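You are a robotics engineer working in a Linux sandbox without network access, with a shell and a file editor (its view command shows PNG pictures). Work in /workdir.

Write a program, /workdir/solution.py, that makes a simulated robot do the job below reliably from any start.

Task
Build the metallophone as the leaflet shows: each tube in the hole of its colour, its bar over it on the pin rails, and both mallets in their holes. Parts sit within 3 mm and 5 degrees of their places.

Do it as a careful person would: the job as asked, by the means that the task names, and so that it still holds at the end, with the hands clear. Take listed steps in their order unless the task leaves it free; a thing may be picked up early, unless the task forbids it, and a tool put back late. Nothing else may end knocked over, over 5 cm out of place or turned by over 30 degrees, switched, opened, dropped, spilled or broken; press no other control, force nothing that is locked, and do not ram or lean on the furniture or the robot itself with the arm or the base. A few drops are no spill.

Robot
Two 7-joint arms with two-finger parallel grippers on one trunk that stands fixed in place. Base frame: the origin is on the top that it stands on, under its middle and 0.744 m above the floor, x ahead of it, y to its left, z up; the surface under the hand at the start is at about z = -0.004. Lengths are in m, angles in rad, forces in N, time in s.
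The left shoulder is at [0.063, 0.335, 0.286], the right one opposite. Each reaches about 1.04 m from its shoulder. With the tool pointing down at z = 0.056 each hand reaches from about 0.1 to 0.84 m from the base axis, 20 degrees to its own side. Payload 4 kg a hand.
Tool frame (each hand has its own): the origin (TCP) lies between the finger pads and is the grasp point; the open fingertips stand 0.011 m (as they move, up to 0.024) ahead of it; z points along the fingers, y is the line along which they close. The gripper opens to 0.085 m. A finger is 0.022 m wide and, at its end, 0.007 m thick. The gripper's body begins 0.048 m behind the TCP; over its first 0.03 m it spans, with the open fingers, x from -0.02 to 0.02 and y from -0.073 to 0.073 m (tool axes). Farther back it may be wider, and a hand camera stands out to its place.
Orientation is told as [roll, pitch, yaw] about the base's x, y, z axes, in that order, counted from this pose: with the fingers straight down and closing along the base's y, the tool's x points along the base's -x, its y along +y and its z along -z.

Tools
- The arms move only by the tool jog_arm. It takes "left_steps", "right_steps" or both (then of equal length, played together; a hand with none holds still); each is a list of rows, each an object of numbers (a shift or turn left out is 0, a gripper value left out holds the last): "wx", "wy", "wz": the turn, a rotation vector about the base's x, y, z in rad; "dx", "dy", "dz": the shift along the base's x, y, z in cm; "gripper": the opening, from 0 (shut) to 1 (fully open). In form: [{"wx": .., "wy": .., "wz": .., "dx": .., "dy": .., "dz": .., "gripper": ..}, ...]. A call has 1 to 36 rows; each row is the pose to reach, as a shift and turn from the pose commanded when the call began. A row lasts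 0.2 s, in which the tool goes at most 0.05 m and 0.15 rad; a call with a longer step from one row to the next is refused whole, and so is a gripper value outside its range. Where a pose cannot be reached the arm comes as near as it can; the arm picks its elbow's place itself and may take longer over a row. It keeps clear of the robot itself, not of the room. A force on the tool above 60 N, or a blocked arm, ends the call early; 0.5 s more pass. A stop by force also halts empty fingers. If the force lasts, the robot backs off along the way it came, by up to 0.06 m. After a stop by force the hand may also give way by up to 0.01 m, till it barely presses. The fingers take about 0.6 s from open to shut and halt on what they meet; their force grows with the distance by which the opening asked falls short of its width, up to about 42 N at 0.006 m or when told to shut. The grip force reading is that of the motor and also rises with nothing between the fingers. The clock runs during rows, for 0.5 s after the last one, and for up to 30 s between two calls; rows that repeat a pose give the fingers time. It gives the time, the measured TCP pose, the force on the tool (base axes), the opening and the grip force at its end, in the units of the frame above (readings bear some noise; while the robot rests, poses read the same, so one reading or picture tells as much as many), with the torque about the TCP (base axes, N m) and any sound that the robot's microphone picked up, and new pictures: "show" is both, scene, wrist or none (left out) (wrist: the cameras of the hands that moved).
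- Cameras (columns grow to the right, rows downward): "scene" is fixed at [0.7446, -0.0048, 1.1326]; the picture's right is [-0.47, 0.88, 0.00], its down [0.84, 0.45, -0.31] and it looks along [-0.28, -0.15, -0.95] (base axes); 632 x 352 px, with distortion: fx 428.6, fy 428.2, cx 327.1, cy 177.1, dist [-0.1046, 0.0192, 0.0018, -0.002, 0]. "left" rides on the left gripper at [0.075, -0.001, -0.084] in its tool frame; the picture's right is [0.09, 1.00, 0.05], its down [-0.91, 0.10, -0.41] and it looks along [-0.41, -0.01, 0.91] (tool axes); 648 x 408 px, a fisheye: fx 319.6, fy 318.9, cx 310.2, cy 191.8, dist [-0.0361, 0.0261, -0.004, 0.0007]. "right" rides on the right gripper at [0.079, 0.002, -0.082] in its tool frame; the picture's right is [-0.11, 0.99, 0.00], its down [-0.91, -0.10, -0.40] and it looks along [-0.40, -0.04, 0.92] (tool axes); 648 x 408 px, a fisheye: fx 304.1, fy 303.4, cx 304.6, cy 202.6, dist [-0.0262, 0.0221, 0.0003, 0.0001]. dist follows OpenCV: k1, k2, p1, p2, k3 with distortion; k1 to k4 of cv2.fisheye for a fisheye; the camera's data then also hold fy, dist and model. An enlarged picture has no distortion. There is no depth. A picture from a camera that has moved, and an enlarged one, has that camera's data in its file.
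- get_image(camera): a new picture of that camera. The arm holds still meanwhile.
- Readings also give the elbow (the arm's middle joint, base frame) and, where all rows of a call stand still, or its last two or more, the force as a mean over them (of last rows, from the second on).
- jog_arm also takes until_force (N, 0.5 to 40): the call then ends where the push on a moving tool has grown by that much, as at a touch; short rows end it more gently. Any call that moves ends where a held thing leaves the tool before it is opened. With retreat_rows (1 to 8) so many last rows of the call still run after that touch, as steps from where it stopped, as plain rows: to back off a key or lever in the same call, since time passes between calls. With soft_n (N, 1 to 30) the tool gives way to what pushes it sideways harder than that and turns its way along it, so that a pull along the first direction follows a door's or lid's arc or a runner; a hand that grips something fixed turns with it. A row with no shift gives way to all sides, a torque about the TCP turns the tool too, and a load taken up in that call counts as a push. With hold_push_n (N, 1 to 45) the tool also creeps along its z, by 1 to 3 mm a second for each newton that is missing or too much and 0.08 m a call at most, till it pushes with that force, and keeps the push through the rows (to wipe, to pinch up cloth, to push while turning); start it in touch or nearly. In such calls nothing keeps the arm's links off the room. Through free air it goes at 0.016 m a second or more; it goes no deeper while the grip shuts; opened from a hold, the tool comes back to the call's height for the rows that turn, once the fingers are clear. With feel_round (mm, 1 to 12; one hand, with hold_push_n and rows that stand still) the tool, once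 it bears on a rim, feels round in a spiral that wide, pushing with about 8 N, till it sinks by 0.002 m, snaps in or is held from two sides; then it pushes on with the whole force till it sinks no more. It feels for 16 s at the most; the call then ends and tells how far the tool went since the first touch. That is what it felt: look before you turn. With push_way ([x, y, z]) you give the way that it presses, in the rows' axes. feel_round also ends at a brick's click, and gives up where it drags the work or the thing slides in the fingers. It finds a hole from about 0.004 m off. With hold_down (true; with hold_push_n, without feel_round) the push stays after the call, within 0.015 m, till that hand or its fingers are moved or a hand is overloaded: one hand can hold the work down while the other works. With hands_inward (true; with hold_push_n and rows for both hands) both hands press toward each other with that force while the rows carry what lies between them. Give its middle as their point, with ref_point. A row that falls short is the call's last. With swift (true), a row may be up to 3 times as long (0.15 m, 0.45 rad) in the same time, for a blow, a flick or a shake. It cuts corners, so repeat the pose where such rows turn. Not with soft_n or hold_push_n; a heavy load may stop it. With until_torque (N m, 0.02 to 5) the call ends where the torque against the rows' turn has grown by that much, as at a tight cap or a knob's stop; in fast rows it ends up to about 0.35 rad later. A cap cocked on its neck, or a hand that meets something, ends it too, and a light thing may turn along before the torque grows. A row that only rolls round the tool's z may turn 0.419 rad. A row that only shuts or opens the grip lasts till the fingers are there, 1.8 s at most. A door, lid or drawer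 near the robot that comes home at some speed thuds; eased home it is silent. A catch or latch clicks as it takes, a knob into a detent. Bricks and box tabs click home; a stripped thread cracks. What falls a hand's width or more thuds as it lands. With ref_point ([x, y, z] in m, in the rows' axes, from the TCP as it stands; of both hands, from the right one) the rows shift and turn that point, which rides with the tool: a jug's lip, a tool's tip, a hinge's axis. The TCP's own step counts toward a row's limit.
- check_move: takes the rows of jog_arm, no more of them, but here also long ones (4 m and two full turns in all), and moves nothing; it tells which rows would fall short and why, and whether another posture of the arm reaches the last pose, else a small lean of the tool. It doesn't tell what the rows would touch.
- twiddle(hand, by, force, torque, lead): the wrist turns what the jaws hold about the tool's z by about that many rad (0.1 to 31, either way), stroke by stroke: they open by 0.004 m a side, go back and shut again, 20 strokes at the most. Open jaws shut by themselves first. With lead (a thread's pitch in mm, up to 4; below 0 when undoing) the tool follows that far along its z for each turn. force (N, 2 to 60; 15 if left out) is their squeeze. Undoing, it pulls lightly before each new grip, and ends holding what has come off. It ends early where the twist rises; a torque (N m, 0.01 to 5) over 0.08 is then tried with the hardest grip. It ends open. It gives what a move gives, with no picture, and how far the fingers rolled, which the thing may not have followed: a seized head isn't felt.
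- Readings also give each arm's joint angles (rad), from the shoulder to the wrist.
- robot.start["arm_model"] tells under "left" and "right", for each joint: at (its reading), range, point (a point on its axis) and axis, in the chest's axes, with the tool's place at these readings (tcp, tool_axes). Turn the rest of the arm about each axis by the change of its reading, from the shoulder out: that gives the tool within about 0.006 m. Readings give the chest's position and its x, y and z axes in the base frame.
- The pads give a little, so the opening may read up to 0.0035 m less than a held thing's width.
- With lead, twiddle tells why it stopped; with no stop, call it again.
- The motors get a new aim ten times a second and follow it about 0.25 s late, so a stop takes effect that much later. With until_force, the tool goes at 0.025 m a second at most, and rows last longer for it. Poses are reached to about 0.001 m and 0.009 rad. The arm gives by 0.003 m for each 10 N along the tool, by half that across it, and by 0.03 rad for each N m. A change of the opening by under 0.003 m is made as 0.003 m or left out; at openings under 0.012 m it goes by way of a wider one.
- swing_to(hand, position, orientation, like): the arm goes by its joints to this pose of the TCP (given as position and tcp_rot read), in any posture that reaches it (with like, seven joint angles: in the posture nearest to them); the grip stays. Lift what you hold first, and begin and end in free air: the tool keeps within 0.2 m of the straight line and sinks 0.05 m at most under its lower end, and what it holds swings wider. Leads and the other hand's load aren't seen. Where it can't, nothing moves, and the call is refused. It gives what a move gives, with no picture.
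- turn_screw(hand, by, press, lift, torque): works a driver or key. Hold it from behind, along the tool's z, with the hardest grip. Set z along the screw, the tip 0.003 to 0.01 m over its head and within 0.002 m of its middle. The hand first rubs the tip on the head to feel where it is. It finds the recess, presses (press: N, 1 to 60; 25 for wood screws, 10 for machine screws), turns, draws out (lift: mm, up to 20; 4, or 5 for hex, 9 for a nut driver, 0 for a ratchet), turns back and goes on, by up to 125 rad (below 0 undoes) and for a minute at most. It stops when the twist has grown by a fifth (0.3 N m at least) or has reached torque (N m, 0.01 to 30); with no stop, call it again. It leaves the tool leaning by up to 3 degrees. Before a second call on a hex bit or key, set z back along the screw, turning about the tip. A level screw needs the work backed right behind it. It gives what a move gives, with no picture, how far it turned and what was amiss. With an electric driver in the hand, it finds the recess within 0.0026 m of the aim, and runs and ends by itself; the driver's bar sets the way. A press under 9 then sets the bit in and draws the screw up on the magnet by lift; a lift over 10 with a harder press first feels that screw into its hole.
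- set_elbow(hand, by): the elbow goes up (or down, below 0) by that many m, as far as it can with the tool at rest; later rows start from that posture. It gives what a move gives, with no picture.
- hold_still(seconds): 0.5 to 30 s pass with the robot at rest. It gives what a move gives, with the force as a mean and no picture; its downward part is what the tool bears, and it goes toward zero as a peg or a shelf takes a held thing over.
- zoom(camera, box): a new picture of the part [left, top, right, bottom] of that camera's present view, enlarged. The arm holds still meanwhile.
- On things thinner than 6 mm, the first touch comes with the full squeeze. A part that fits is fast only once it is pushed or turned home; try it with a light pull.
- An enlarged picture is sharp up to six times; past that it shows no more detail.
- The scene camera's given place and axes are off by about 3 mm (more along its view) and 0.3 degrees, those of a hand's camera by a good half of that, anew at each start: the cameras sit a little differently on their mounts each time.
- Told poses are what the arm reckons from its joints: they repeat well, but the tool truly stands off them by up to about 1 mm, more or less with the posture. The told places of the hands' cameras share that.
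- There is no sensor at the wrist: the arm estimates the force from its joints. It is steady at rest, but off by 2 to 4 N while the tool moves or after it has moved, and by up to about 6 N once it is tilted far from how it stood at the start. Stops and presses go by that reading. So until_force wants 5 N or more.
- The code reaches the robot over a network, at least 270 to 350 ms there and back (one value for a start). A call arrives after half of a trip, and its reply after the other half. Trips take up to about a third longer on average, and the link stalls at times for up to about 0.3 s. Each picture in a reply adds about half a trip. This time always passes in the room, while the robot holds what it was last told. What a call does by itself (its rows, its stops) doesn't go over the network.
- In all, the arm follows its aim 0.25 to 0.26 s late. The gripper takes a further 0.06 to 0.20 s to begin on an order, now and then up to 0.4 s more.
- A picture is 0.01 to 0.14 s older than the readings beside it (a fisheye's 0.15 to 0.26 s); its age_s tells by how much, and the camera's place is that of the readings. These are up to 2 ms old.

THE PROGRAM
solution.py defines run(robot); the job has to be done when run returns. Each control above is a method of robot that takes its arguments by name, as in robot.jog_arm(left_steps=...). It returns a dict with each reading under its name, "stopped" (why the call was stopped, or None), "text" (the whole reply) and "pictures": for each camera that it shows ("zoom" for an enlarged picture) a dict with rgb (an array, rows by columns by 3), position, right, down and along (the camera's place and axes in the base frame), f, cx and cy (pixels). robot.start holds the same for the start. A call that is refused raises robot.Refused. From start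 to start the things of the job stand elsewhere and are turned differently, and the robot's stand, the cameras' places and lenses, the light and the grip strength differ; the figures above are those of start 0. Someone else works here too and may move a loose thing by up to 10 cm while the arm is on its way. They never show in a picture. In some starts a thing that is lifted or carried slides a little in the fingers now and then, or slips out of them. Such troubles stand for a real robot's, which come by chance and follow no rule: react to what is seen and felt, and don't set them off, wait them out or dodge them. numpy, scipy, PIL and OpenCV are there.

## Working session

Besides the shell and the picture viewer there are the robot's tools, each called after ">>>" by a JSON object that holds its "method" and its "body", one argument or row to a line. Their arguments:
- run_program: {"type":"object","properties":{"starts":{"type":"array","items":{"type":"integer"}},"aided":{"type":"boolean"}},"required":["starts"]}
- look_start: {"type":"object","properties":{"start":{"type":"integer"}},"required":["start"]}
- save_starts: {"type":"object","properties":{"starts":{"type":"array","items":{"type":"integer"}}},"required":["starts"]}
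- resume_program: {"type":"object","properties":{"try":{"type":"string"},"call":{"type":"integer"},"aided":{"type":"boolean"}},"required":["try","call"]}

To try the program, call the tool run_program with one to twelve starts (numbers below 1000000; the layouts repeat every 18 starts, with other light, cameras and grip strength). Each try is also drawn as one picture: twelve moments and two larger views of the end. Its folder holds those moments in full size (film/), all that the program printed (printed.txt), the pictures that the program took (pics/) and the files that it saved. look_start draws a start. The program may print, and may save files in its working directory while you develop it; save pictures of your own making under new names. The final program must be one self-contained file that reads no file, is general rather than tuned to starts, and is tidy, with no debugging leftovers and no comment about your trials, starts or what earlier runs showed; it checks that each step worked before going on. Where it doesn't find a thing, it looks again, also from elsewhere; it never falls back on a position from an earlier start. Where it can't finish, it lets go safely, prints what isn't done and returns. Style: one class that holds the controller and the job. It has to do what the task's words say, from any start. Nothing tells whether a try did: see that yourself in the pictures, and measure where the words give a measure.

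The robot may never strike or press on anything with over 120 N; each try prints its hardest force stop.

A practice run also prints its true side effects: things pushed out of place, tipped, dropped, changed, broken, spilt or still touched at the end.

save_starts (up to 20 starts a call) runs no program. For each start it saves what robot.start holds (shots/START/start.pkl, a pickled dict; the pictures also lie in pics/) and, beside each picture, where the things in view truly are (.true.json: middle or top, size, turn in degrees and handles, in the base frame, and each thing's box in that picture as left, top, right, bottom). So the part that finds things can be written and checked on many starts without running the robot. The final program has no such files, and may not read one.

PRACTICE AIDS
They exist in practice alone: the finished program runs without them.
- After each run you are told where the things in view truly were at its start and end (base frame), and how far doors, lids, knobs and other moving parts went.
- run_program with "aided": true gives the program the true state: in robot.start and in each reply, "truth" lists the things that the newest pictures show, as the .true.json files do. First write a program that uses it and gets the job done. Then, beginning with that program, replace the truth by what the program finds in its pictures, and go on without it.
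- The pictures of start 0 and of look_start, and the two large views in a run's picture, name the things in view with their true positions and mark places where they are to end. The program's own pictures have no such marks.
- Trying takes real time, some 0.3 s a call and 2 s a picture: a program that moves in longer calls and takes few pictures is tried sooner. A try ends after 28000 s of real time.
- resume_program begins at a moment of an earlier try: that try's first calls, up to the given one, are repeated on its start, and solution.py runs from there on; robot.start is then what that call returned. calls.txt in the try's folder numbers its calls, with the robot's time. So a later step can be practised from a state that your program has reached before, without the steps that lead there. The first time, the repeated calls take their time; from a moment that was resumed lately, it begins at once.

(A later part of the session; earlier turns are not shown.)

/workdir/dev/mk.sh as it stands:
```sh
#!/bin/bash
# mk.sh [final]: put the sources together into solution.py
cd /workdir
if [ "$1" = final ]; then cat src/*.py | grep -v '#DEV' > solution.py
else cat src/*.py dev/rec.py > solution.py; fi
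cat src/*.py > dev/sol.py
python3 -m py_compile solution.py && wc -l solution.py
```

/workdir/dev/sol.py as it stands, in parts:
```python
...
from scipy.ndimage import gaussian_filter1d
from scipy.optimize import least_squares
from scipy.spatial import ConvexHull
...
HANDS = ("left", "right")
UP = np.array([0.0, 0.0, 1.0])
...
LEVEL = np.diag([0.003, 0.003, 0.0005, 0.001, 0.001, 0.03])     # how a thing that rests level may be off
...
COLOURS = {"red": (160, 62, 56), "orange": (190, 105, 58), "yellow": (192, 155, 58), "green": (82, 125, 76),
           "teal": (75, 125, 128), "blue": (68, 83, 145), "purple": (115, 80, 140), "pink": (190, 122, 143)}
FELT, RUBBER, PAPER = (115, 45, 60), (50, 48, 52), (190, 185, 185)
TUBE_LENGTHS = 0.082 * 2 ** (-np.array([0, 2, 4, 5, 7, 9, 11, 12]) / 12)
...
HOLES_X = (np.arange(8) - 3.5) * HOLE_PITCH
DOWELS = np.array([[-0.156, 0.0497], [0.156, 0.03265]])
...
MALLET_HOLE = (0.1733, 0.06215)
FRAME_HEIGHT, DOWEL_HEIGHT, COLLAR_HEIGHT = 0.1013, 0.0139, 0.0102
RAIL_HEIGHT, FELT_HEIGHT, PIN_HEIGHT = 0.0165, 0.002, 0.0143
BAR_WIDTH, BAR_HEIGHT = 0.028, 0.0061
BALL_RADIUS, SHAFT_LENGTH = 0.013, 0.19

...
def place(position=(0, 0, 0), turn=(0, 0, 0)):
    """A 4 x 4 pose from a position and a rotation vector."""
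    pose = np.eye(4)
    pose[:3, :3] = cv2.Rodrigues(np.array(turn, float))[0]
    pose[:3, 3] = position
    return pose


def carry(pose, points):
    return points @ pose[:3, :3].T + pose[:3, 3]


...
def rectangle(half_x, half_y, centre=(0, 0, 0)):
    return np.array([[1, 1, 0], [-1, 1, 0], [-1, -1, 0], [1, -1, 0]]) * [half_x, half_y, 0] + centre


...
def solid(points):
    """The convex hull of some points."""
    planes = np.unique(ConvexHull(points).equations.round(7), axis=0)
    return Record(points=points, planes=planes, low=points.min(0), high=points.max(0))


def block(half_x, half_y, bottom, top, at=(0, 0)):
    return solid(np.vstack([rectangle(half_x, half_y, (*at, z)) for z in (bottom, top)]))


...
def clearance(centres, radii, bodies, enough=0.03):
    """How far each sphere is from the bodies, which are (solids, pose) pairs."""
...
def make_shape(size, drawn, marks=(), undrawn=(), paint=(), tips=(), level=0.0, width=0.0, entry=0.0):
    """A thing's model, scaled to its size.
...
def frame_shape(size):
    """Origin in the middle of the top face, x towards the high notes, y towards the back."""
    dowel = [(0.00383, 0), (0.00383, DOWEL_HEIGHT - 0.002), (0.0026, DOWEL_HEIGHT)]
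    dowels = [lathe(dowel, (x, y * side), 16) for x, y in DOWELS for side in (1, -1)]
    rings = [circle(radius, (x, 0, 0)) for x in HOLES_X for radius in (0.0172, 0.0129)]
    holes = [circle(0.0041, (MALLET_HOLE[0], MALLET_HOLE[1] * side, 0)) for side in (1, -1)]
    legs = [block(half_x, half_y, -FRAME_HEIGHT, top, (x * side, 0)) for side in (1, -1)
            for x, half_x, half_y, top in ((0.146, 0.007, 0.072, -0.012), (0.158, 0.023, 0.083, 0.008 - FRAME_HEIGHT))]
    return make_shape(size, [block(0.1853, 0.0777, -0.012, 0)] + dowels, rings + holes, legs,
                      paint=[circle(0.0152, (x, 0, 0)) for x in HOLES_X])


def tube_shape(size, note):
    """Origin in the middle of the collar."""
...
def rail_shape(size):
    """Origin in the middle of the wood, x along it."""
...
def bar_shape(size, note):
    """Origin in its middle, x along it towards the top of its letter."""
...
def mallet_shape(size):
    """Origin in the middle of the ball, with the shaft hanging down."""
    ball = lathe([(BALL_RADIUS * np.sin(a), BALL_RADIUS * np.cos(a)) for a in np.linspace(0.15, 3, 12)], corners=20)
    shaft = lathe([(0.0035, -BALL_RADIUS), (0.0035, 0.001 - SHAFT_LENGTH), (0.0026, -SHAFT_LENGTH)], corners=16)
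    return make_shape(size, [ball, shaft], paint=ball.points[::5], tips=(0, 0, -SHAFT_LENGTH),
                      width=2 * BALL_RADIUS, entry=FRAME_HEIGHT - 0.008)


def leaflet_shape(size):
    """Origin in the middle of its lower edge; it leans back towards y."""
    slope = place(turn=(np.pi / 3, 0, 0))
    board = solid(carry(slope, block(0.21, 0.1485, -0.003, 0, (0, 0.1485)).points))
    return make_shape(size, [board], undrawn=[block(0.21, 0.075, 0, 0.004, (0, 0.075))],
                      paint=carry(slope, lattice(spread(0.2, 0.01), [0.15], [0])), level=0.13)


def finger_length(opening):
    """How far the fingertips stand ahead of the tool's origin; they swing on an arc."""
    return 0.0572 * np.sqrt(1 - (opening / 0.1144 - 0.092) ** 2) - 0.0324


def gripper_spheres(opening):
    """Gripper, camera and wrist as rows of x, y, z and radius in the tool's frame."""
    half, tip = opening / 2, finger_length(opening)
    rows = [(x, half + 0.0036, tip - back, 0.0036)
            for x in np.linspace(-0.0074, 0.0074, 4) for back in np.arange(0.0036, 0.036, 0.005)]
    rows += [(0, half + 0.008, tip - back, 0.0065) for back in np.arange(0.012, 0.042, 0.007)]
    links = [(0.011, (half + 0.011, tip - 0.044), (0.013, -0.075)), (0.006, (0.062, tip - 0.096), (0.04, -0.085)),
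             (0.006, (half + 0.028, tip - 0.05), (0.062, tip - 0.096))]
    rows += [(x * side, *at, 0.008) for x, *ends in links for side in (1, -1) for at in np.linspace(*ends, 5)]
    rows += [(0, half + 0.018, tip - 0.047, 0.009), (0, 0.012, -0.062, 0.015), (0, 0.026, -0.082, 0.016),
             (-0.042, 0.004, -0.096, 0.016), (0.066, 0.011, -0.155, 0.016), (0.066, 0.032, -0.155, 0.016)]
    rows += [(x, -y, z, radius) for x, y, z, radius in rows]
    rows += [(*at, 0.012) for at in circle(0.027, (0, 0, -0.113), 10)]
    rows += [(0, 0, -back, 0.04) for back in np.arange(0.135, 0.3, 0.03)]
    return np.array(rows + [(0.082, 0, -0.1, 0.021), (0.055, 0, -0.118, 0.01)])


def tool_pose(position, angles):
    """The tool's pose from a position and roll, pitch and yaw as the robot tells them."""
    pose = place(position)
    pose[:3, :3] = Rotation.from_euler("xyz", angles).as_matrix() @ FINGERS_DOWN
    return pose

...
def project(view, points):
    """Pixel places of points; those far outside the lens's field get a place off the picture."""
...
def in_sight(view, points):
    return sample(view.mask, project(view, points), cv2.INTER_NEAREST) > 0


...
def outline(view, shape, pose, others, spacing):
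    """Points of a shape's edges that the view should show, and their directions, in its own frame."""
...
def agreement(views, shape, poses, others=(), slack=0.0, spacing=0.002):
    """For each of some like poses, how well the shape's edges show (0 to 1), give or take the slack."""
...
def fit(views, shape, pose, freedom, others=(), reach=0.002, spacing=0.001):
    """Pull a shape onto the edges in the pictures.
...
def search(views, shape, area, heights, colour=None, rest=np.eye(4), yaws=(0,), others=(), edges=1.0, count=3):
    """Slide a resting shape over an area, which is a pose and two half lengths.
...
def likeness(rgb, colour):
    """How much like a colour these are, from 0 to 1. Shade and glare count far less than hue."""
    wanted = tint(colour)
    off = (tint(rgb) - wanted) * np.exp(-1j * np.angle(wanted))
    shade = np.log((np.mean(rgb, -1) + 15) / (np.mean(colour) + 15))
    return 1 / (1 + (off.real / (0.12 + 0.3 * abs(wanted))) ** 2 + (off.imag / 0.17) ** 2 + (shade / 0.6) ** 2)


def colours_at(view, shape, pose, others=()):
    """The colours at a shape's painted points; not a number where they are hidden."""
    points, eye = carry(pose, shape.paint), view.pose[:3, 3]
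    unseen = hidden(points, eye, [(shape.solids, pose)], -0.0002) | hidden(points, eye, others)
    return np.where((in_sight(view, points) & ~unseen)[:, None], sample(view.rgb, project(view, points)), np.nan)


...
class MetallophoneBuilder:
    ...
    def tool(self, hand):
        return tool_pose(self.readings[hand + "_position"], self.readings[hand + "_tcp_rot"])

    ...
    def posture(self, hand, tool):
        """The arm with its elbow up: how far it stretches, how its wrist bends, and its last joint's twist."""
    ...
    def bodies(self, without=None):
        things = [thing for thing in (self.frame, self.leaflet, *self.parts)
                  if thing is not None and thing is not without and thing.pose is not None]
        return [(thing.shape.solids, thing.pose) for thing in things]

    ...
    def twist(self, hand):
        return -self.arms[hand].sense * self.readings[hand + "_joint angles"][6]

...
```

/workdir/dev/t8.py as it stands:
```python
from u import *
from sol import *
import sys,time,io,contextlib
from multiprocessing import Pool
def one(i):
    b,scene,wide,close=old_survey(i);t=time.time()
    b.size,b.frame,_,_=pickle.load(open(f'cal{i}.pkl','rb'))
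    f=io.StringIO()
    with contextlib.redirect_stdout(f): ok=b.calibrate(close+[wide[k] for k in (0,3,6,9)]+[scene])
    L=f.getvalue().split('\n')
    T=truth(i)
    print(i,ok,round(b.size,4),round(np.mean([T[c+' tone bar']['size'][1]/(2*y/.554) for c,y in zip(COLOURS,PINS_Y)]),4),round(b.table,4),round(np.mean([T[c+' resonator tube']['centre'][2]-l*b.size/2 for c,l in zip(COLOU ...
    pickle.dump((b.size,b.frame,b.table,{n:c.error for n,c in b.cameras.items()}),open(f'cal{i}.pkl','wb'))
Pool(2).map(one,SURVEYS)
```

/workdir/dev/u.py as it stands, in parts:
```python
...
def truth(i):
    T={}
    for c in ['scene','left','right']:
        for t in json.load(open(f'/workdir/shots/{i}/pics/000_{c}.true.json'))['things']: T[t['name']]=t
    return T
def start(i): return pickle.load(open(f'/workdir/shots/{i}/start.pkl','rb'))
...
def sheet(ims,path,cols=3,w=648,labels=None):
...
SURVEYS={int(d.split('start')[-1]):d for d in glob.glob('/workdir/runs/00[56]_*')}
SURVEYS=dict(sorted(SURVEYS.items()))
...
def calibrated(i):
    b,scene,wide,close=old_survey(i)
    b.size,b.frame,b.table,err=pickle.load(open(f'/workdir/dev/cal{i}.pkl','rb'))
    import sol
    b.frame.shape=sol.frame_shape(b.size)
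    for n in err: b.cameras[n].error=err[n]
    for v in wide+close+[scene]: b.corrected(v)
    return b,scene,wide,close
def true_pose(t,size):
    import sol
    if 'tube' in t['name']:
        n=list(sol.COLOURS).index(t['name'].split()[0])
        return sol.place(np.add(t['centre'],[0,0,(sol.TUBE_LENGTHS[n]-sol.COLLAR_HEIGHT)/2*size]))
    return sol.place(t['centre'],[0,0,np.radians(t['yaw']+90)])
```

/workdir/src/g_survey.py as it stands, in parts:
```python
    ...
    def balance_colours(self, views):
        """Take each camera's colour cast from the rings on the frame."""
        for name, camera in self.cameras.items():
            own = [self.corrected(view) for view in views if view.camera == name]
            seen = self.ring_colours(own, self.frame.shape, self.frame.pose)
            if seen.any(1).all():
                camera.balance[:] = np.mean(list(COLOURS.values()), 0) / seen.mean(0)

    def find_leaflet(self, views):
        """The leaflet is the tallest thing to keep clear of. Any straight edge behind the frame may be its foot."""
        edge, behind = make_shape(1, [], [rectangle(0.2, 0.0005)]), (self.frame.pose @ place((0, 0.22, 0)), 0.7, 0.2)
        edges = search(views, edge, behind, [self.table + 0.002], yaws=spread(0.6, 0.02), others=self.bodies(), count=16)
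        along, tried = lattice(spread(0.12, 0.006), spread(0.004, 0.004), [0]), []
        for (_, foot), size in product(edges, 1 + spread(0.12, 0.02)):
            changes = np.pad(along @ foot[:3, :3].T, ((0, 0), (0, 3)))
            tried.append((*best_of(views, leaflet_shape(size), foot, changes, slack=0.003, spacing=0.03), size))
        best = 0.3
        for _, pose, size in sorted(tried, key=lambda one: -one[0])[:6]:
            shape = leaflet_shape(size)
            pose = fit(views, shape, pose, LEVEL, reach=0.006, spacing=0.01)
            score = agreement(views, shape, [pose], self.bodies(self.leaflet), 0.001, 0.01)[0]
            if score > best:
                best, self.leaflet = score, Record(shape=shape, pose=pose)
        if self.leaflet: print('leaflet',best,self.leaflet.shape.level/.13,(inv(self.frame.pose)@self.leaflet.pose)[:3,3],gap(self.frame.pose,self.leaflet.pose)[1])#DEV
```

```bash
cd /workdir; python3 - <<'E'
s=open('/workdir/src/c_shapes.py').read()
a=s.index('def leaflet_shape');b=s.index('def finger_length')
s=s[:a]+'''def leaflet_shape(size):
    """Origin on the table, under the middle of its lower edge; it leans back towards y."""
    slope = place((0, 0, 0.002), (np.pi / 3, 0, 0))
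    board = solid(carry(slope, block(0.21, 0.1485, -0.003, 0, (0, 0.1485)).points))
    return make_shape(size, [board], undrawn=[solid(np.vstack([board.points, board.points * [1, 1, 0]]) * [0.8, 1, 1])])


def make_parts(size):
    """The loose parts in the leaflet's order.

    seats: the poses on the frame that the part may take; stands: its heights over the table when laid out.
    """
    def part(name, shape, colour, seats, stands):
        skin = np.vstack([np.linspace(one.points[:len(one.points) // 2], one.points[len(one.points) // 2:][::-1], 5)
                          .reshape(-1, 3) for one in shape.solids])
        return Record(name=name, kind=name.split()[-1], shape=shape, colour=colour, skin=skin, pose=None, seat=None,
                      seats=[place(np.multiply(at, size), UP * yaw) for *at, yaw in seats],
                      stands=np.multiply(stands, size))

    slant = np.arctan2(*(DOWELS[1] - DOWELS[0])[::-1])
    rail_seats = [(0, DOWELS[:, 1].mean() * side, RAIL_HEIGHT / 2, slant * side) for side in (1, -1)]
    mallet_seats = [(*np.multiply(MALLET_HOLE, (1, side)), SHAFT_LENGTH + FOOT_HEIGHT - FRAME_HEIGHT, 0)
                    for side in (1, -1)]
    notes = [(note, *named, HOLES_X[note]) for note, named in enumerate(COLOURS.items())]
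    return [
        *(part(f"{name} tube", tube_shape(size, note), colour, [(x, 0, COLLAR_HEIGHT / 2, 0)],
               [TUBE_LENGTHS[note] - COLLAR_HEIGHT / 2]) for note, name, colour, x in notes),
        *(part(f"{name} rail", rail_shape(size), FELT, rail_seats, [RAIL_HEIGHT / 2]) for name in ("first", "second")),
        *(part(f"{name} bar", bar_shape(size, note), colour,
               [(x, 0, RAIL_HEIGHT + FELT_HEIGHT + BAR_HEIGHT / 2, np.pi / 2)],
               [RACK_HEIGHT + BAR_HEIGHT / 2, BAR_HEIGHT / 2]) for note, name, colour, x in notes),
        *(part(f"{name} mallet", mallet_shape(size), RUBBER, mallet_seats, [0.1965]) for name in ("first", "second"))]


'''+s[b:]
s=s.replace("0.008 - FRAME_HEIGHT","FOOT_HEIGHT - FRAME_HEIGHT").replace("FRAME_HEIGHT - 0.008","FRAME_HEIGHT - FOOT_HEIGHT")
open('/workdir/src/c_shapes.py','w').write(s)
s=open('/workdir/src/a_head.py').read()
s=s.replace("FRAME_HEIGHT, DOWEL_HEIGHT, COLLAR_HEIGHT = 0.1013,","FRAME_HEIGHT, FOOT_HEIGHT, DOWEL_HEIGHT, COLLAR_HEIGHT = 0.1004, 0.008,")
s=s.replace("BAR_WIDTH, BAR_HEIGHT = 0.028, 0.0061","BAR_WIDTH, BAR_HEIGHT, RACK_HEIGHT = 0.028, 0.0061, 0.012")
s=s.replace("FELT, RUBBER, PAPER = (115, 45, 60), (50, 48, 52), (190, 185, 185)","FELT, RUBBER = (115, 45, 60), (50, 48, 52)")
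open('/workdir/src/a_head.py','w').write(s)
s=open('/workdir/src/g_survey.py').read()
s=s.replace("[self.table + 0.002], yaws","[self.table], yaws").replace("[rectangle(0.2, 0.0005)])","[rectangle(0.2, 0.0005)], level=0.002)")
s+='''    def evidence(self, views, part, pose):
        """How well the pictures show the part at a pose, by its edges and its colour (0 to 1)."""
        others = self.bodies(part) + self.furniture
        colours = np.vstack([colours_at(view, part.shape, pose, others) * view.balance for view in views])
        colours = colours[np.isfinite(colours[:, 0])]
        edges = agreement(views, part.shape, [pose], others, 0.0004)[0]
        self.dbg=(round(edges,2),round(float(likeness(colours, part.colour).mean()),2),np.median(colours,0).round()) if len(colours) else None#DEV
        return np.sqrt(max(edges, 0) * likeness(colours, part.colour).sum() / max(len(colours), 4))

    def sightings(self, views, part, area):
        """Scores and poses at which the part may stand the right way up."""
        others, found = self.bodies(part) + self.furniture, []
        yaws = np.arange(0, np.pi, 0.005 / part.shape.solids[0].high[0]) if part.kind in ("bar", "rail") else [0]
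        for _, pose in search(views, part.shape, area, self.table + part.stands, part.colour, yaws=yaws, others=others):
            pose = fit(views, part.shape, pose, LEVEL, others, 0.003, 0.002)
            found.append((self.evidence(views, part, pose), pose))
            found[-1]+=(self.dbg,)#DEV
        return found

'''
open('/workdir/src/g_survey.py','w').write(s)
E
dev/mk.sh; cd dev; python3 t8.py >/dev/null; cat > t9.py <<'E'
from u import *
from sol import *
import time,io,contextlib
from multiprocessing import Pool
def one(i):
    b,scene,wide,close=calibrated(i);T=truth(i);t=time.time()
    V=wide+[scene]
    with contextlib.redirect_stdout(io.StringIO()): b.balance_colours(V); b.find_leaflet(V)
    b.parts=make_parts(b.size);out=[];R=[]
    for p in b.parts:
        c=sorted(b.sightings(V,p,(b.frame.pose,0.65,0.4)),key=lambda c:-c[0])
        nm=p.name.replace(' tube',' resonator tube').replace(' bar',' tone bar')
        e=(c[0][1][:3,3]-true_pose(T[nm],b.size)[:3,3])*1000 if nm in T else np.zeros(3)
        wrong=max([x[0] for x in c if norm(x[1][:2,3]-c[0][1][:2,3])>.02],default=0)
        if nm not in T: p.pose=c[0][1]
        R.append((p.name,c[0][0],wrong,e,c[0][2],c[0][1]))
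    s=f'{i} t={time.time()-t:.0f}'
    for k in ('tube','bar'):
        r=[x for x in R if k in x[0]];w=min(r,key=lambda x:x[1]-x[2])
        s+=f' | {k} min {min(x[1] for x in r):.2f} worst {w[0]} {w[1]:.2f}/{w[2]:.2f} err {np.abs([x[3] for x in r]).max(0).round(1)} dz {np.mean([x[3][2] for x in r]):.1f}'
    s+='\n     '+' '.join(f'{x[0][-4:]} {x[1]:.2f}/{x[2]:.2f} {x[4][0]} {x[4][2]} z{(x[5][2,3]-b.table)/b.size*1000:.1f}' for x in R if 'rail' in x[0] or 'mallet' in x[0])
    print(s)
Pool(2).map(one,SURVEYS)
E
OMP_NUM_THREADS=1 python3 t9.py
```

```text
965 solution.py
3 t=59 | tube min 0.50 worst pink tube 0.60/0.50 err [1.1 1.6 1.2] dz -0.9 | bar min 0.65 worst orange bar 0.70/0.47 err [0.8 2.  1.1] dz -0.9
     rail 0.60/0.59 0.63 [98. 45. 45.] z8.2 rail 0.59/0.24 0.63 [90. 39. 40.] z8.1 llet 0.49/0.31 0.58 [58. 50. 48.] z196.4 llet 0.32/0.24 0.32 [52. 44. 41.] z196.3
4 t=57 | tube min 0.53 worst pink tube 0.59/0.43 err [0.9 1.  1.3] dz -0.9 | bar min 0.61 worst yellow bar 0.75/0.47 err [0.9 1.  0.4] dz -0.3
     rail 0.57/0.56 0.69 [115.  52.  50.] z8.1 rail 0.56/0.28 0.68 [111.  47.  46.] z8.2 llet 0.45/0.36 0.48 [61. 49. 46.] z196.5 llet 0.36/0.27 0.34 [59. 52. 47.] z196.4
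9 t=50 | tube min 0.49 worst green tube 0.49/0.37 err [1.1 0.8 0.5] dz -0.2 | bar min 0.59 worst orange bar 0.59/0.48 err [0.8 0.9 0.7] dz 0.6
     rail 0.64/0.59 0.67 [88. 39. 41.] z8.2 rail 0.59/0.27 0.61 [81. 32. 35.] z8.2 llet 0.46/0.43 0.6 [66. 59. 53.] z196.5 llet 0.43/0.42 0.56 [67. 58. 55.] z196.3
11 t=51 | tube min 0.58 worst pink tube 0.65/0.44 err [1.4 1.7 0.8] dz -0.1 | bar min 0.60 worst teal bar 0.60/0.36 err [1.3 1.9 0.9] dz 0.8
     rail 0.57/0.54 0.67 [93. 42. 40.] z8.2 rail 0.54/0.00 0.63 [89. 39. 37.] z8.2 llet 0.56/0.43 0.71 [71. 61. 63.] z196.5 llet 0.44/0.00 0.43 [62. 53. 54.] z196.5
13 t=48 | tube min 0.52 worst pink tube 0.55/0.42 err [1.1 1.2 0.4] dz -0.0 | bar min 0.59 worst red bar 0.59/0.47 err [0.8 1.7 0.2] dz -0.0
     rail 0.48/0.46 0.64 [107.  50.  44.] z8.2 rail 0.46/0.21 0.65 [93. 38. 33.] z8.1 llet 0.44/0.41 0.56 [79. 67. 65.] z196.4 llet 0.41/0.16 0.49 [79. 64. 62.] z196.5
17 t=48 | tube min 0.50 worst green tube 0.57/0.39 err [1.3 1.4 0.9] dz 0.4 | bar min 0.58 worst orange bar 0.64/0.39 err [1.8 1.7 1.8] dz -1.7
     rail 0.53/0.51 0.59 [102.  44.  44.] z8.2 rail 0.51/0.22 0.61 [84. 33. 34.] z8.1 llet 0.44/0.41 0.57 [74. 65. 60.] z196.4 llet 0.41/0.23 0.51 [68. 58. 51.] z196.4
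0 t=59 | tube min 0.45 worst green tube 0.45/0.38 err [1.  1.  0.6] dz 0.4 | bar min 0.69 worst orange bar 0.73/0.41 err [0.5 1.3 0.2] dz -0.1
     rail 0.67/0.63 0.63 [99. 40. 46.] z8.2 rail 0.63/0.12 0.64 [84. 31. 37.] z8.1 llet 0.47/0.46 0.61 [67. 59. 54.] z196.4 llet 0.46/0.28 0.65 [71. 60. 54.] z196.3
2 t=56 | tube min 0.44 worst pink tube 0.50/0.48 err [170.  719.6   0.4] dz -0.0 | bar min 0.69 worst yellow bar 0.79/0.56 err [0.7 0.4 0.7] dz -0.5
     rail 0.43/0.24 0.56 [113.  55.  46.] z8.1 rail 0.24/0.20 0.45 [38. 11.  5.] z8.2 llet 0.37/0.27 0.59 [64. 53. 46.] z196.4 llet 0.27/0.16 0.48 [51. 40. 29.] z196.4
7 t=53 | tube min 0.50 worst green tube 0.50/0.38 err [0.8 0.4 1.1] dz 0.7 | bar min 0.56 worst green bar 0.56/0.29 err [0.5 0.8 1.8] dz 1.6
     rail 0.57/0.56 0.63 [96. 38. 39.] z8.2 rail 0.56/0.13 0.61 [104.  44.  44.] z8.2 llet 0.46/0.44 0.58 [64. 54. 49.] z196.3 llet 0.46/0.04 0.55 [65. 57. 55.] z196.5
8 t=52 | tube min 0.48 worst purple tube 0.50/0.42 err [1.4 0.6 0.8] dz 0.4 | bar min 0.66 worst orange bar 0.72/0.52 err [0.5 1.1 1.1] dz -0.9
     rail 0.40/0.39 0.63 [106.  45.  35.] z8.2 rail 0.39/0.23 0.61 [102.  43.  33.] z8.3 llet 0.43/0.38 0.6 [64. 55. 51.] z196.3 llet 0.39/0.00 0.49 [71. 60. 53.] z196.5
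```

```bash
cd /workdir/dev; cat >> u.py <<'E'
def crop(view,things,pts,size=300,others=()):
    import sol
    px=sol.project(view,pts)
    if px.min()<-900: return None
    lo,hi=px.min(0),px.max(0);c=(lo+hi)/2;r=max((hi-lo).max()/2*1.15,8)
    if not(0<c[0]<view.rgb.shape[1] and 0<c[1]<view.rgb.shape[0]): return None
    k=size/(2*r);M=np.array([[k,0,size/2-k*c[0]],[0,k,size/2-k*c[1]]])
    im=cv2.warpAffine(np.clip(view.rgb*1.4*(0.6+0.4*view.mask[...,None]),0,255).astype(np.uint8),M,(size,size),flags=cv2.INTER_CUBIC)
    for shape,pose in things:
        d=np.linalg.norm(pose[:3,3]-view.pose[:3,3])/view.focal[0]/k
        p,_=sol.outline(view,shape,pose,others,d*4)
        for q in sol.project(view,sol.carry(pose,p))*k+M[:,2]:
            x,y=int(round(q[0])),int(round(q[1]))
            if 0<=x<size and 0<=y<size: im[y,x]=(0,255,255)
    return im
E
cat > t10.py <<'E'
from u import *
from sol import *
import sol
ims=[]
for i in (3,4,2,9):
    b,scene,wide,close=calibrated(i);V=wide+[scene]
    b.balance_colours(V); b.find_leaflet(V); b.parts=make_parts(b.size)
    for p in b.parts[-2:]:
        p.pose=max(b.sightings(V,p,(b.frame.pose,0.65,0.4)),key=lambda c:c[0])[1]
        best=[]
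        for r in (.0115,.012,.0125,.013,.0135):
            sol.BALL_RADIUS=r;sh=mallet_shape(b.size)
            blk=[([block(.03,.03,0,.042)],place([*p.pose[:2,3],b.table]))]+b.bodies(p)
            q=fit(V+close,sh,p.pose,np.diag([.003,.003,.005,.03,.03,0]),blk,0.003)
            best.append((agreement(V+close,sh,[q],blk)[0].round(2),r,q,sh))
        sol.BALL_RADIUS=.013
        s,r,p.pose,p.shape=max(best,key=lambda x:x[0])
        print(i,[float(x[0]) for x in best],(p.pose[2,3]-b.table)/b.size,p.pose[:2,2],(inv(b.frame.pose)@p.pose)[:2,3])
    th=[(p.shape,p.pose) for p in b.parts[-2:]]
    pts=np.vstack([carry(q,s.solids[k].points) for s,q in th for k in (0,1)])
    c=[x for x in (crop(v,th,pts) for v in close+wide if in_sight(v,pts).mean()>.7) if x is not None]
    ims+=c[:5]
sheet(ims,'../v/s.png',5,300)
E
python3 t10.py | grep -v leaflet
```

```text
3 [0.71, 0.74, 0.74, 0.74, 0.73] 0.1963552148543458 [ 0.0001 -0.0018] [0.0842 0.2069]
3 [0.0, 0.0, 0.8, 0.65, 0.56] 0.19621599336411297 [ 0.0013 -0.0001] [0.0843 0.2063]
4 [0.6, 0.61, 0.62, 0.61, 0.58] 0.19562426566851845 [ 0.0027 -0.016 ] [0.0185 0.1884]
4 [0.21, 0.35, 0.32, 0.43, 0.46] 0.19579363446485148 [0.001  0.0017] [0.019  0.1888]
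2 [0.78, 0.81, 0.81, 0.8, 0.77] 0.1956009336084042 [ 0.0293 -0.0017] [0.1021 0.1525]
2 [0.0, 0.0, 0.75, 0.58, 0.5] 0.19523831985072979 [0.0252 0.0046] [0.1025 0.1524]
9 [0.71, 0.73, 0.74, 0.74, 0.73] 0.19582821350367566 [-0.0083 -0.0111] [0.2043 0.1563]
9 [0.7, 0.73, 0.74, 0.74, 0.72] 0.19527827193094877 [0.0111 0.0109] [0.144  0.1579]
```

```bash
cd /workdir; python3 - <<'E'
s=open('/workdir/src/g_survey.py').read()
a=s.index('    def evidence')
s=s[:a]+'''    def evidence(self, views, part, pose):
        """How well the pictures show the part at a pose, by its edges and its colour (0 to 1)."""
        others, alike, weight = self.bodies(part), 0.0, 1.0
        for view in views:
            colours = colours_at(view, part.shape, pose, others) * view.balance
            colours = colours[np.isfinite(colours[:, 0])]
            if len(colours):
                trust = len(colours) / (1 + (norm(pose[:3, 3] - view.pose[:3, 3]) / view.focal[0] / 0.0015) ** 4)
                alike, weight = alike + trust * likeness(np.median(colours, 0), part.colour), weight + trust
        edges = agreement(views, part.shape, [pose], others, 0.0004)[0]
        self.dbg=(round(edges,2),round(alike/weight,2))#DEV
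        return np.sqrt(max(edges, 0) * alike / weight)

    def sightings(self, views, part, area):
        """Scores and poses at which the part may stand the right way up."""
        others, found = self.bodies(part), []
        yaws = np.arange(0, np.pi, 0.005 / part.shape.solids[0].high[0]) if part.kind in ("bar", "rail") else [0]
        for _, pose in search(views, part.shape, area, self.table + part.stands, part.colour, yaws=yaws,
                              others=others, count=4):
            pose = fit(views, part.shape, pose, LEVEL, others, 0.003, 0.002)
            found.append((self.evidence(views, part, pose), pose))
        return found

    def find_parts(self, views, parts, area):
        """Share out what the pictures show among the parts, so that no two claim the same thing."""
        for part in parts:
            part.pose = None
        spots, claims = [], {}
        for row, part in enumerate(parts):
            for score, pose in sorted(self.sightings(views, part, area), key=lambda one: one[0]):
                if score > 0.25 and clearance(pose[None, :3, 3], 0, self.bodies())[0] > 0.002:
                    spots.append(pose[:2, 3])
                    claims[row, np.argmax(norm(spots - pose[:2, 3], axis=1) < 0.016)] = score, pose
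        scores = np.zeros((len(parts), len(spots)))
        for cell, (score, _) in claims.items():
            scores[cell] = score
        self.scores=scores#DEV
        for cell in zip(*linear_sum_assignment(-scores)):
            if cell in claims:
                parts[cell[0]].pose = claims[cell][1]

'''
open('/workdir/src/g_survey.py','w').write(s)
s=open('/workdir/src/a_head.py').read()
s=s.replace("import least_squares","import least_squares, linear_sum_assignment").replace("= 0.013, 0.19","= 0.0125, 0.19").replace("(115, 45, 60), (50, 48, 52)","(105, 42, 45), (62, 55, 52)")
open('/workdir/src/a_head.py','w').write(s)
s=open('/workdir/src/c_shapes.py').read()
s=s.replace("[0.1965]","[0.1957]")
open('/workdir/src/c_shapes.py','w').write(s)
E
dev/mk.sh; cd dev; cat > t9.py <<'E'
from u import *
from sol import *
import time,io,contextlib
from multiprocessing import Pool
def one(i):
    b,scene,wide,close=calibrated(i);T=truth(i);t=time.time()
    V=wide+[scene]
    with contextlib.redirect_stdout(io.StringIO()): b.balance_colours(V); b.find_leaflet(V)
    b.parts=make_parts(b.size);R=[]
    b.find_parts(V,b.parts,(b.frame.pose,0.65,0.35))
    S=b.scores;r,c=linear_sum_assignment(-S);tot=S[r,c].sum()
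    for k,p in enumerate(b.parts):
        nm=p.name.replace(' tube',' resonator tube').replace(' bar',' tone bar')
        if p.pose is None: print(i,'missing',p.name);continue
        e=(p.pose[:3,3]-true_pose(T[nm],b.size)[:3,3])*1000 if nm in T else np.zeros(3)
        S2=S.copy();S2[[j for j,q in enumerate(b.parts) if j==k or (nm not in T and q.kind==p.kind)],c[k]]=0
        R.append((p.name,S[k,c[k]],tot-S2[linear_sum_assignment(-S2)].sum(),e,(inv(b.frame.pose)@p.pose)[:2,3].round(3)))
    s=f'{i} t={time.time()-t:.0f}'
    for k in ('tube','bar'):
        r=[x for x in R if k in x[0]];w=min(r,key=lambda x:x[2])
        s+=f' | {k} min {min(x[1] for x in r):.2f} margin {w[0]} {w[2]:.2f} err {np.abs([x[3] for x in r]).max(0).round(1)}'
    s+='\n     '+' '.join(f'{x[0][-4:]} {x[1]:.2f}/{x[2]:.2f} {x[4]}' for x in R if 'rail' in x[0] or 'mallet' in x[0])
    print(s)
    b.robot=None;pickle.dump(b,open(f'world{i}.pkl','wb'))
Pool(2).map(one,SURVEYS)
E
OMP_NUM_THREADS=1 python3 t9.py
```

```text
987 solution.py
3 t=54 | tube min 0.58 margin red tube 0.31 err [1.1 1.6 1.2] | bar min 0.65 margin orange bar 0.20 err [0.8 2.  1.1]
     rail 0.73/0.41 [ 0.06  -0.123] rail 0.74/0.42 [-0.018 -0.193] llet 0.70/0.70 [0.084 0.207] llet 0.49/0.49 [0.033 0.224]
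4 t=52 | tube min 0.63 margin red tube 0.48 err [0.9 1.  1.3] | bar min 0.61 margin yellow bar 0.19 err [0.9 1.  0.4]
     rail 0.77/0.47 [ 0.002 -0.137] rail 0.75/0.44 [-0.032 -0.211] llet 0.59/0.59 [0.081 0.155] llet 0.59/0.59 [0.019 0.188]
7 t=50 | tube min 0.53 margin teal tube 0.29 err [0.8 0.4 1.1] | bar min 0.54 margin orange bar 0.27 err [0.5 0.8 1.8]
     rail 0.73/0.40 [-0.053 -0.181] rail 0.75/0.42 [ 0.033 -0.123] llet 0.73/0.73 [0.011 0.205] llet 0.65/0.65 [0.075 0.193]
8 t=49 | tube min 0.54 margin pink tube 0.37 err [1.4 0.6 0.8] | bar min 0.67 margin pink bar 0.16 err [0.5 1.1 1.1]
     rail 0.56/0.24 [ 0.002 -0.15 ] rail 0.57/0.25 [-0.02  -0.191] llet 0.73/0.73 [0.12  0.149] llet 0.64/0.64 [0.06  0.158]
13 t=48 | tube min 0.59 margin teal tube 0.59 err [1.1 1.2 0.4] | bar min 0.57 margin orange bar 0.17 err [0.8 1.7 0.2]
     rail 0.67/0.38 [-0.018 -0.205] rail 0.66/0.37 [ 0.094 -0.115] llet 0.71/0.36 [0.124 0.182] llet 0.63/0.29 [0.071 0.181]
17 t=47 | tube min 0.56 margin purple tube 0.27 err [1.3 1.4 0.9] | bar min 0.57 margin orange bar 0.13 err [1.8 1.7 1.8]
     rail 0.70/0.41 [-0.045 -0.178] rail 0.70/0.41 [ 0.02  -0.116] llet 0.67/0.31 [0.093 0.17 ] llet 0.66/0.29 [0.037 0.148]
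0 t=54 | tube min 0.38 margin pink tube 0.37 err [1.  1.  0.6] | bar min 0.68 margin yellow bar 0.24 err [0.5 1.3 0.2]
     rail 0.74/0.39 [-0.018 -0.189] rail 0.72/0.36 [-0.017 -0.125] llet 0.74/0.44 [0.134 0.162] llet 0.69/0.39 [0.077 0.143]
2 t=53 | tube min 0.53 margin purple tube 0.23 err [0.9 1.  0.4] | bar min 0.68 margin yellow bar 0.22 err [0.7 0.4 0.7]
     rail 0.31/0.31 [-0.043 -0.121] rail 0.59/0.59 [-0.027 -0.2  ] llet 0.42/0.42 [0.043 0.15 ] llet 0.63/0.63 [0.102 0.153]
9 t=51 | tube min 0.56 margin blue tube 0.31 err [1.1 0.8 0.5] | bar min 0.58 margin orange bar 0.16 err [0.8 0.9 0.7]
     rail 0.75/0.45 [-0.038 -0.177] rail 0.72/0.41 [-0.024 -0.13 ] llet 0.68/0.68 [0.204 0.156] llet 0.68/0.68 [0.144 0.159]
11 t=51 | tube min 0.69 margin pink tube 0.37 err [1.4 1.7 0.8] | bar min 0.59 margin pink bar 0.17 err [1.3 1.9 0.9]
     rail 0.74/0.44 [ 0.019 -0.166] rail 0.72/0.42 [ 0.032 -0.12 ] llet 0.50/0.50 [0.164 0.142] llet 0.79/0.79 [0.102 0.168]
```

```bash
cd /workdir/dev; python3 -c "
from u import *
from sol import *
s=start(0);m=s['arm_model']
for h in m: print(h,np.array(m[h]['range']).T.round(2).tolist()) if h in HANDS else print(h,m[h])
b=MetallophoneBuilder(Record(start=s));print(b.arms)
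for i in (8,17,11):
  L=pickle.load(open(SURVEYS[i]+'/log.pkl','rb'))
  for e in L[1:]:
    if e[0] in('jog_arm','set_elbow'):
        h=e[1].get('hand') or list(e[1])[0].split('_')[0]
        if (h=='right')==(i!=11):
            b.readings.update(e[2]);p=b.posture(h,b.tool(h))
            print(i,e[0][:3],np.round(e[2][h+'_joint angles'],2),round(norm(p.elbow-e[2][h+'_elbow']),3),round(p.twist,2),round(b.twist(h),2))
"
```

```text
left [[-3.05, -2.2, -3.05, 0.03, -3.05, -2.04, -3.05], [3.05, 2.2, 3.05, 2.53, 3.05, 2.04, 3.05]]
right [[-3.05, -2.2, -3.05, 0.03, -3.05, -2.04, -3.05], [3.05, 2.2, 3.05, 2.53, 3.05, 2.04, 3.05]]
{'left': namespace(shoulder=array([0.0599, 0.33  , 0.2857]), upper=np.float64(0.42074283119264194), fore=np.float64(0.31439335234702404), wrist=np.float64(0.3095000646203487), sense=np.float64(1.0)), 'right': namespace(shoulder=array([ 0.0599, -0.33  ,  0.2857]), upper=np.float64(0.4209206694853556), fore=np.float64(0.3144600769573142), wrist=np.float64(0.30950016155084636), sense=np.float64(-1.0))}
8 jog [ 1.01 -0.55  1.1   1.63  0.49  1.76  1.61] 0.231 2.32 1.61
8 set [ 0.45 -0.17  1.1   1.62  0.15  1.6   2.13] 0.067 2.32 2.13
8 jog [ 0.28  0.77  0.72  0.63 -0.49  1.85  2.41] 0.057 2.21 2.41
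8 jog [1.58 0.06 0.47 1.7  0.38 1.36 1.56] 0.007 1.52 1.56
8 jog [ 0.97  0.21  0.95  1.58 -0.46  1.36  1.29] 0.057 1.09 1.29
8 jog [ 0.24  0.85  1.18  0.64 -0.83  1.94 -0.22] 0.1 -0.55 -0.22
8 set [ 0.07  0.74  0.47  0.62 -0.32  1.82 -0.41] 0.035 -0.54 -0.41
8 jog [ 0.6   0.44  0.38  1.14 -0.16  1.59 -0.61] 0.033 -0.73 -0.61
8 jog [ 0.83  0.29  0.65  1.4  -0.18  1.51 -2.03] 0.049 -2.21 -2.03
17 jog [ 1.01 -0.55  1.1   1.63  0.5   1.76  1.63] 0.23 2.34 1.63
17 set [ 0.44 -0.17  1.08  1.63  0.15  1.59  2.15] 0.066 2.34 2.15
17 jog [ 0.28  0.78  0.82  0.63 -0.56  1.87  2.48] 0.066 2.25 2.48
17 jog [1.72 0.1  0.78 1.68 0.33 1.32 1.71] 0.025 1.61 1.71
17 jog [ 1.04  0.29  1.16  1.55 -0.56  1.41  1.38] 0.091 1.08 1.38
17 set [ 0.84  0.22  0.84  1.55 -0.45  1.35  1.27] 0.053 1.08 1.27
17 jog [ 0.26  0.82  1.05  0.64 -0.74  1.91 -0.29] 0.087 -0.58 -0.29
17 set [ 0.13  0.74  0.52  0.62 -0.35  1.82 -0.43] 0.039 -0.58 -0.43
17 jog [ 0.61  0.53  0.45  1.01 -0.22  1.65 -0.62] 0.042 -0.77 -0.62
17 jog [ 0.8   0.46  0.81  1.2  -0.33  1.61 -1.95] 0.082 -2.23 -1.95
17 set [ 0.68  0.43  0.57  1.2  -0.22  1.58 -2.04] 0.052 -2.23 -2.04
11 jog [ 1.   -0.54  1.1   1.62  0.49  1.75  1.71] 0.226 -2.41 -1.71
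11 set [ 0.37 -0.15  1.05  1.62  0.13  1.59  2.25] 0.055 -2.4 -2.25
11 jog [ 0.61 -0.13  0.52  1.79  0.06  1.46  2.06] 0.033 -2.15 -2.06
11 jog [ 1.08  0.13 -0.12  1.62  0.42  1.32  1.69] 0.012 -1.71 -1.69
11 jog [ 0.6   0.15  0.25  1.57 -0.32  1.31  1.2 ] 0.007 -1.16 -1.2
11 jog [ 0.27  0.01  0.52  1.68 -0.    1.45 -0.48] 0.002 0.49 0.48
11 jog [ 0.76  0.36  0.19  1.25 -0.07  1.54 -0.7 ] 0.012 0.76 0.7
11 jog [ 1.    0.3   0.48  1.36 -0.13  1.51 -2.15] 0.035 2.28 2.15
11 jog [ 0.64 -0.25  1.17  1.63  0.23  1.61 -2.44] 0.1 2.14 2.44
```

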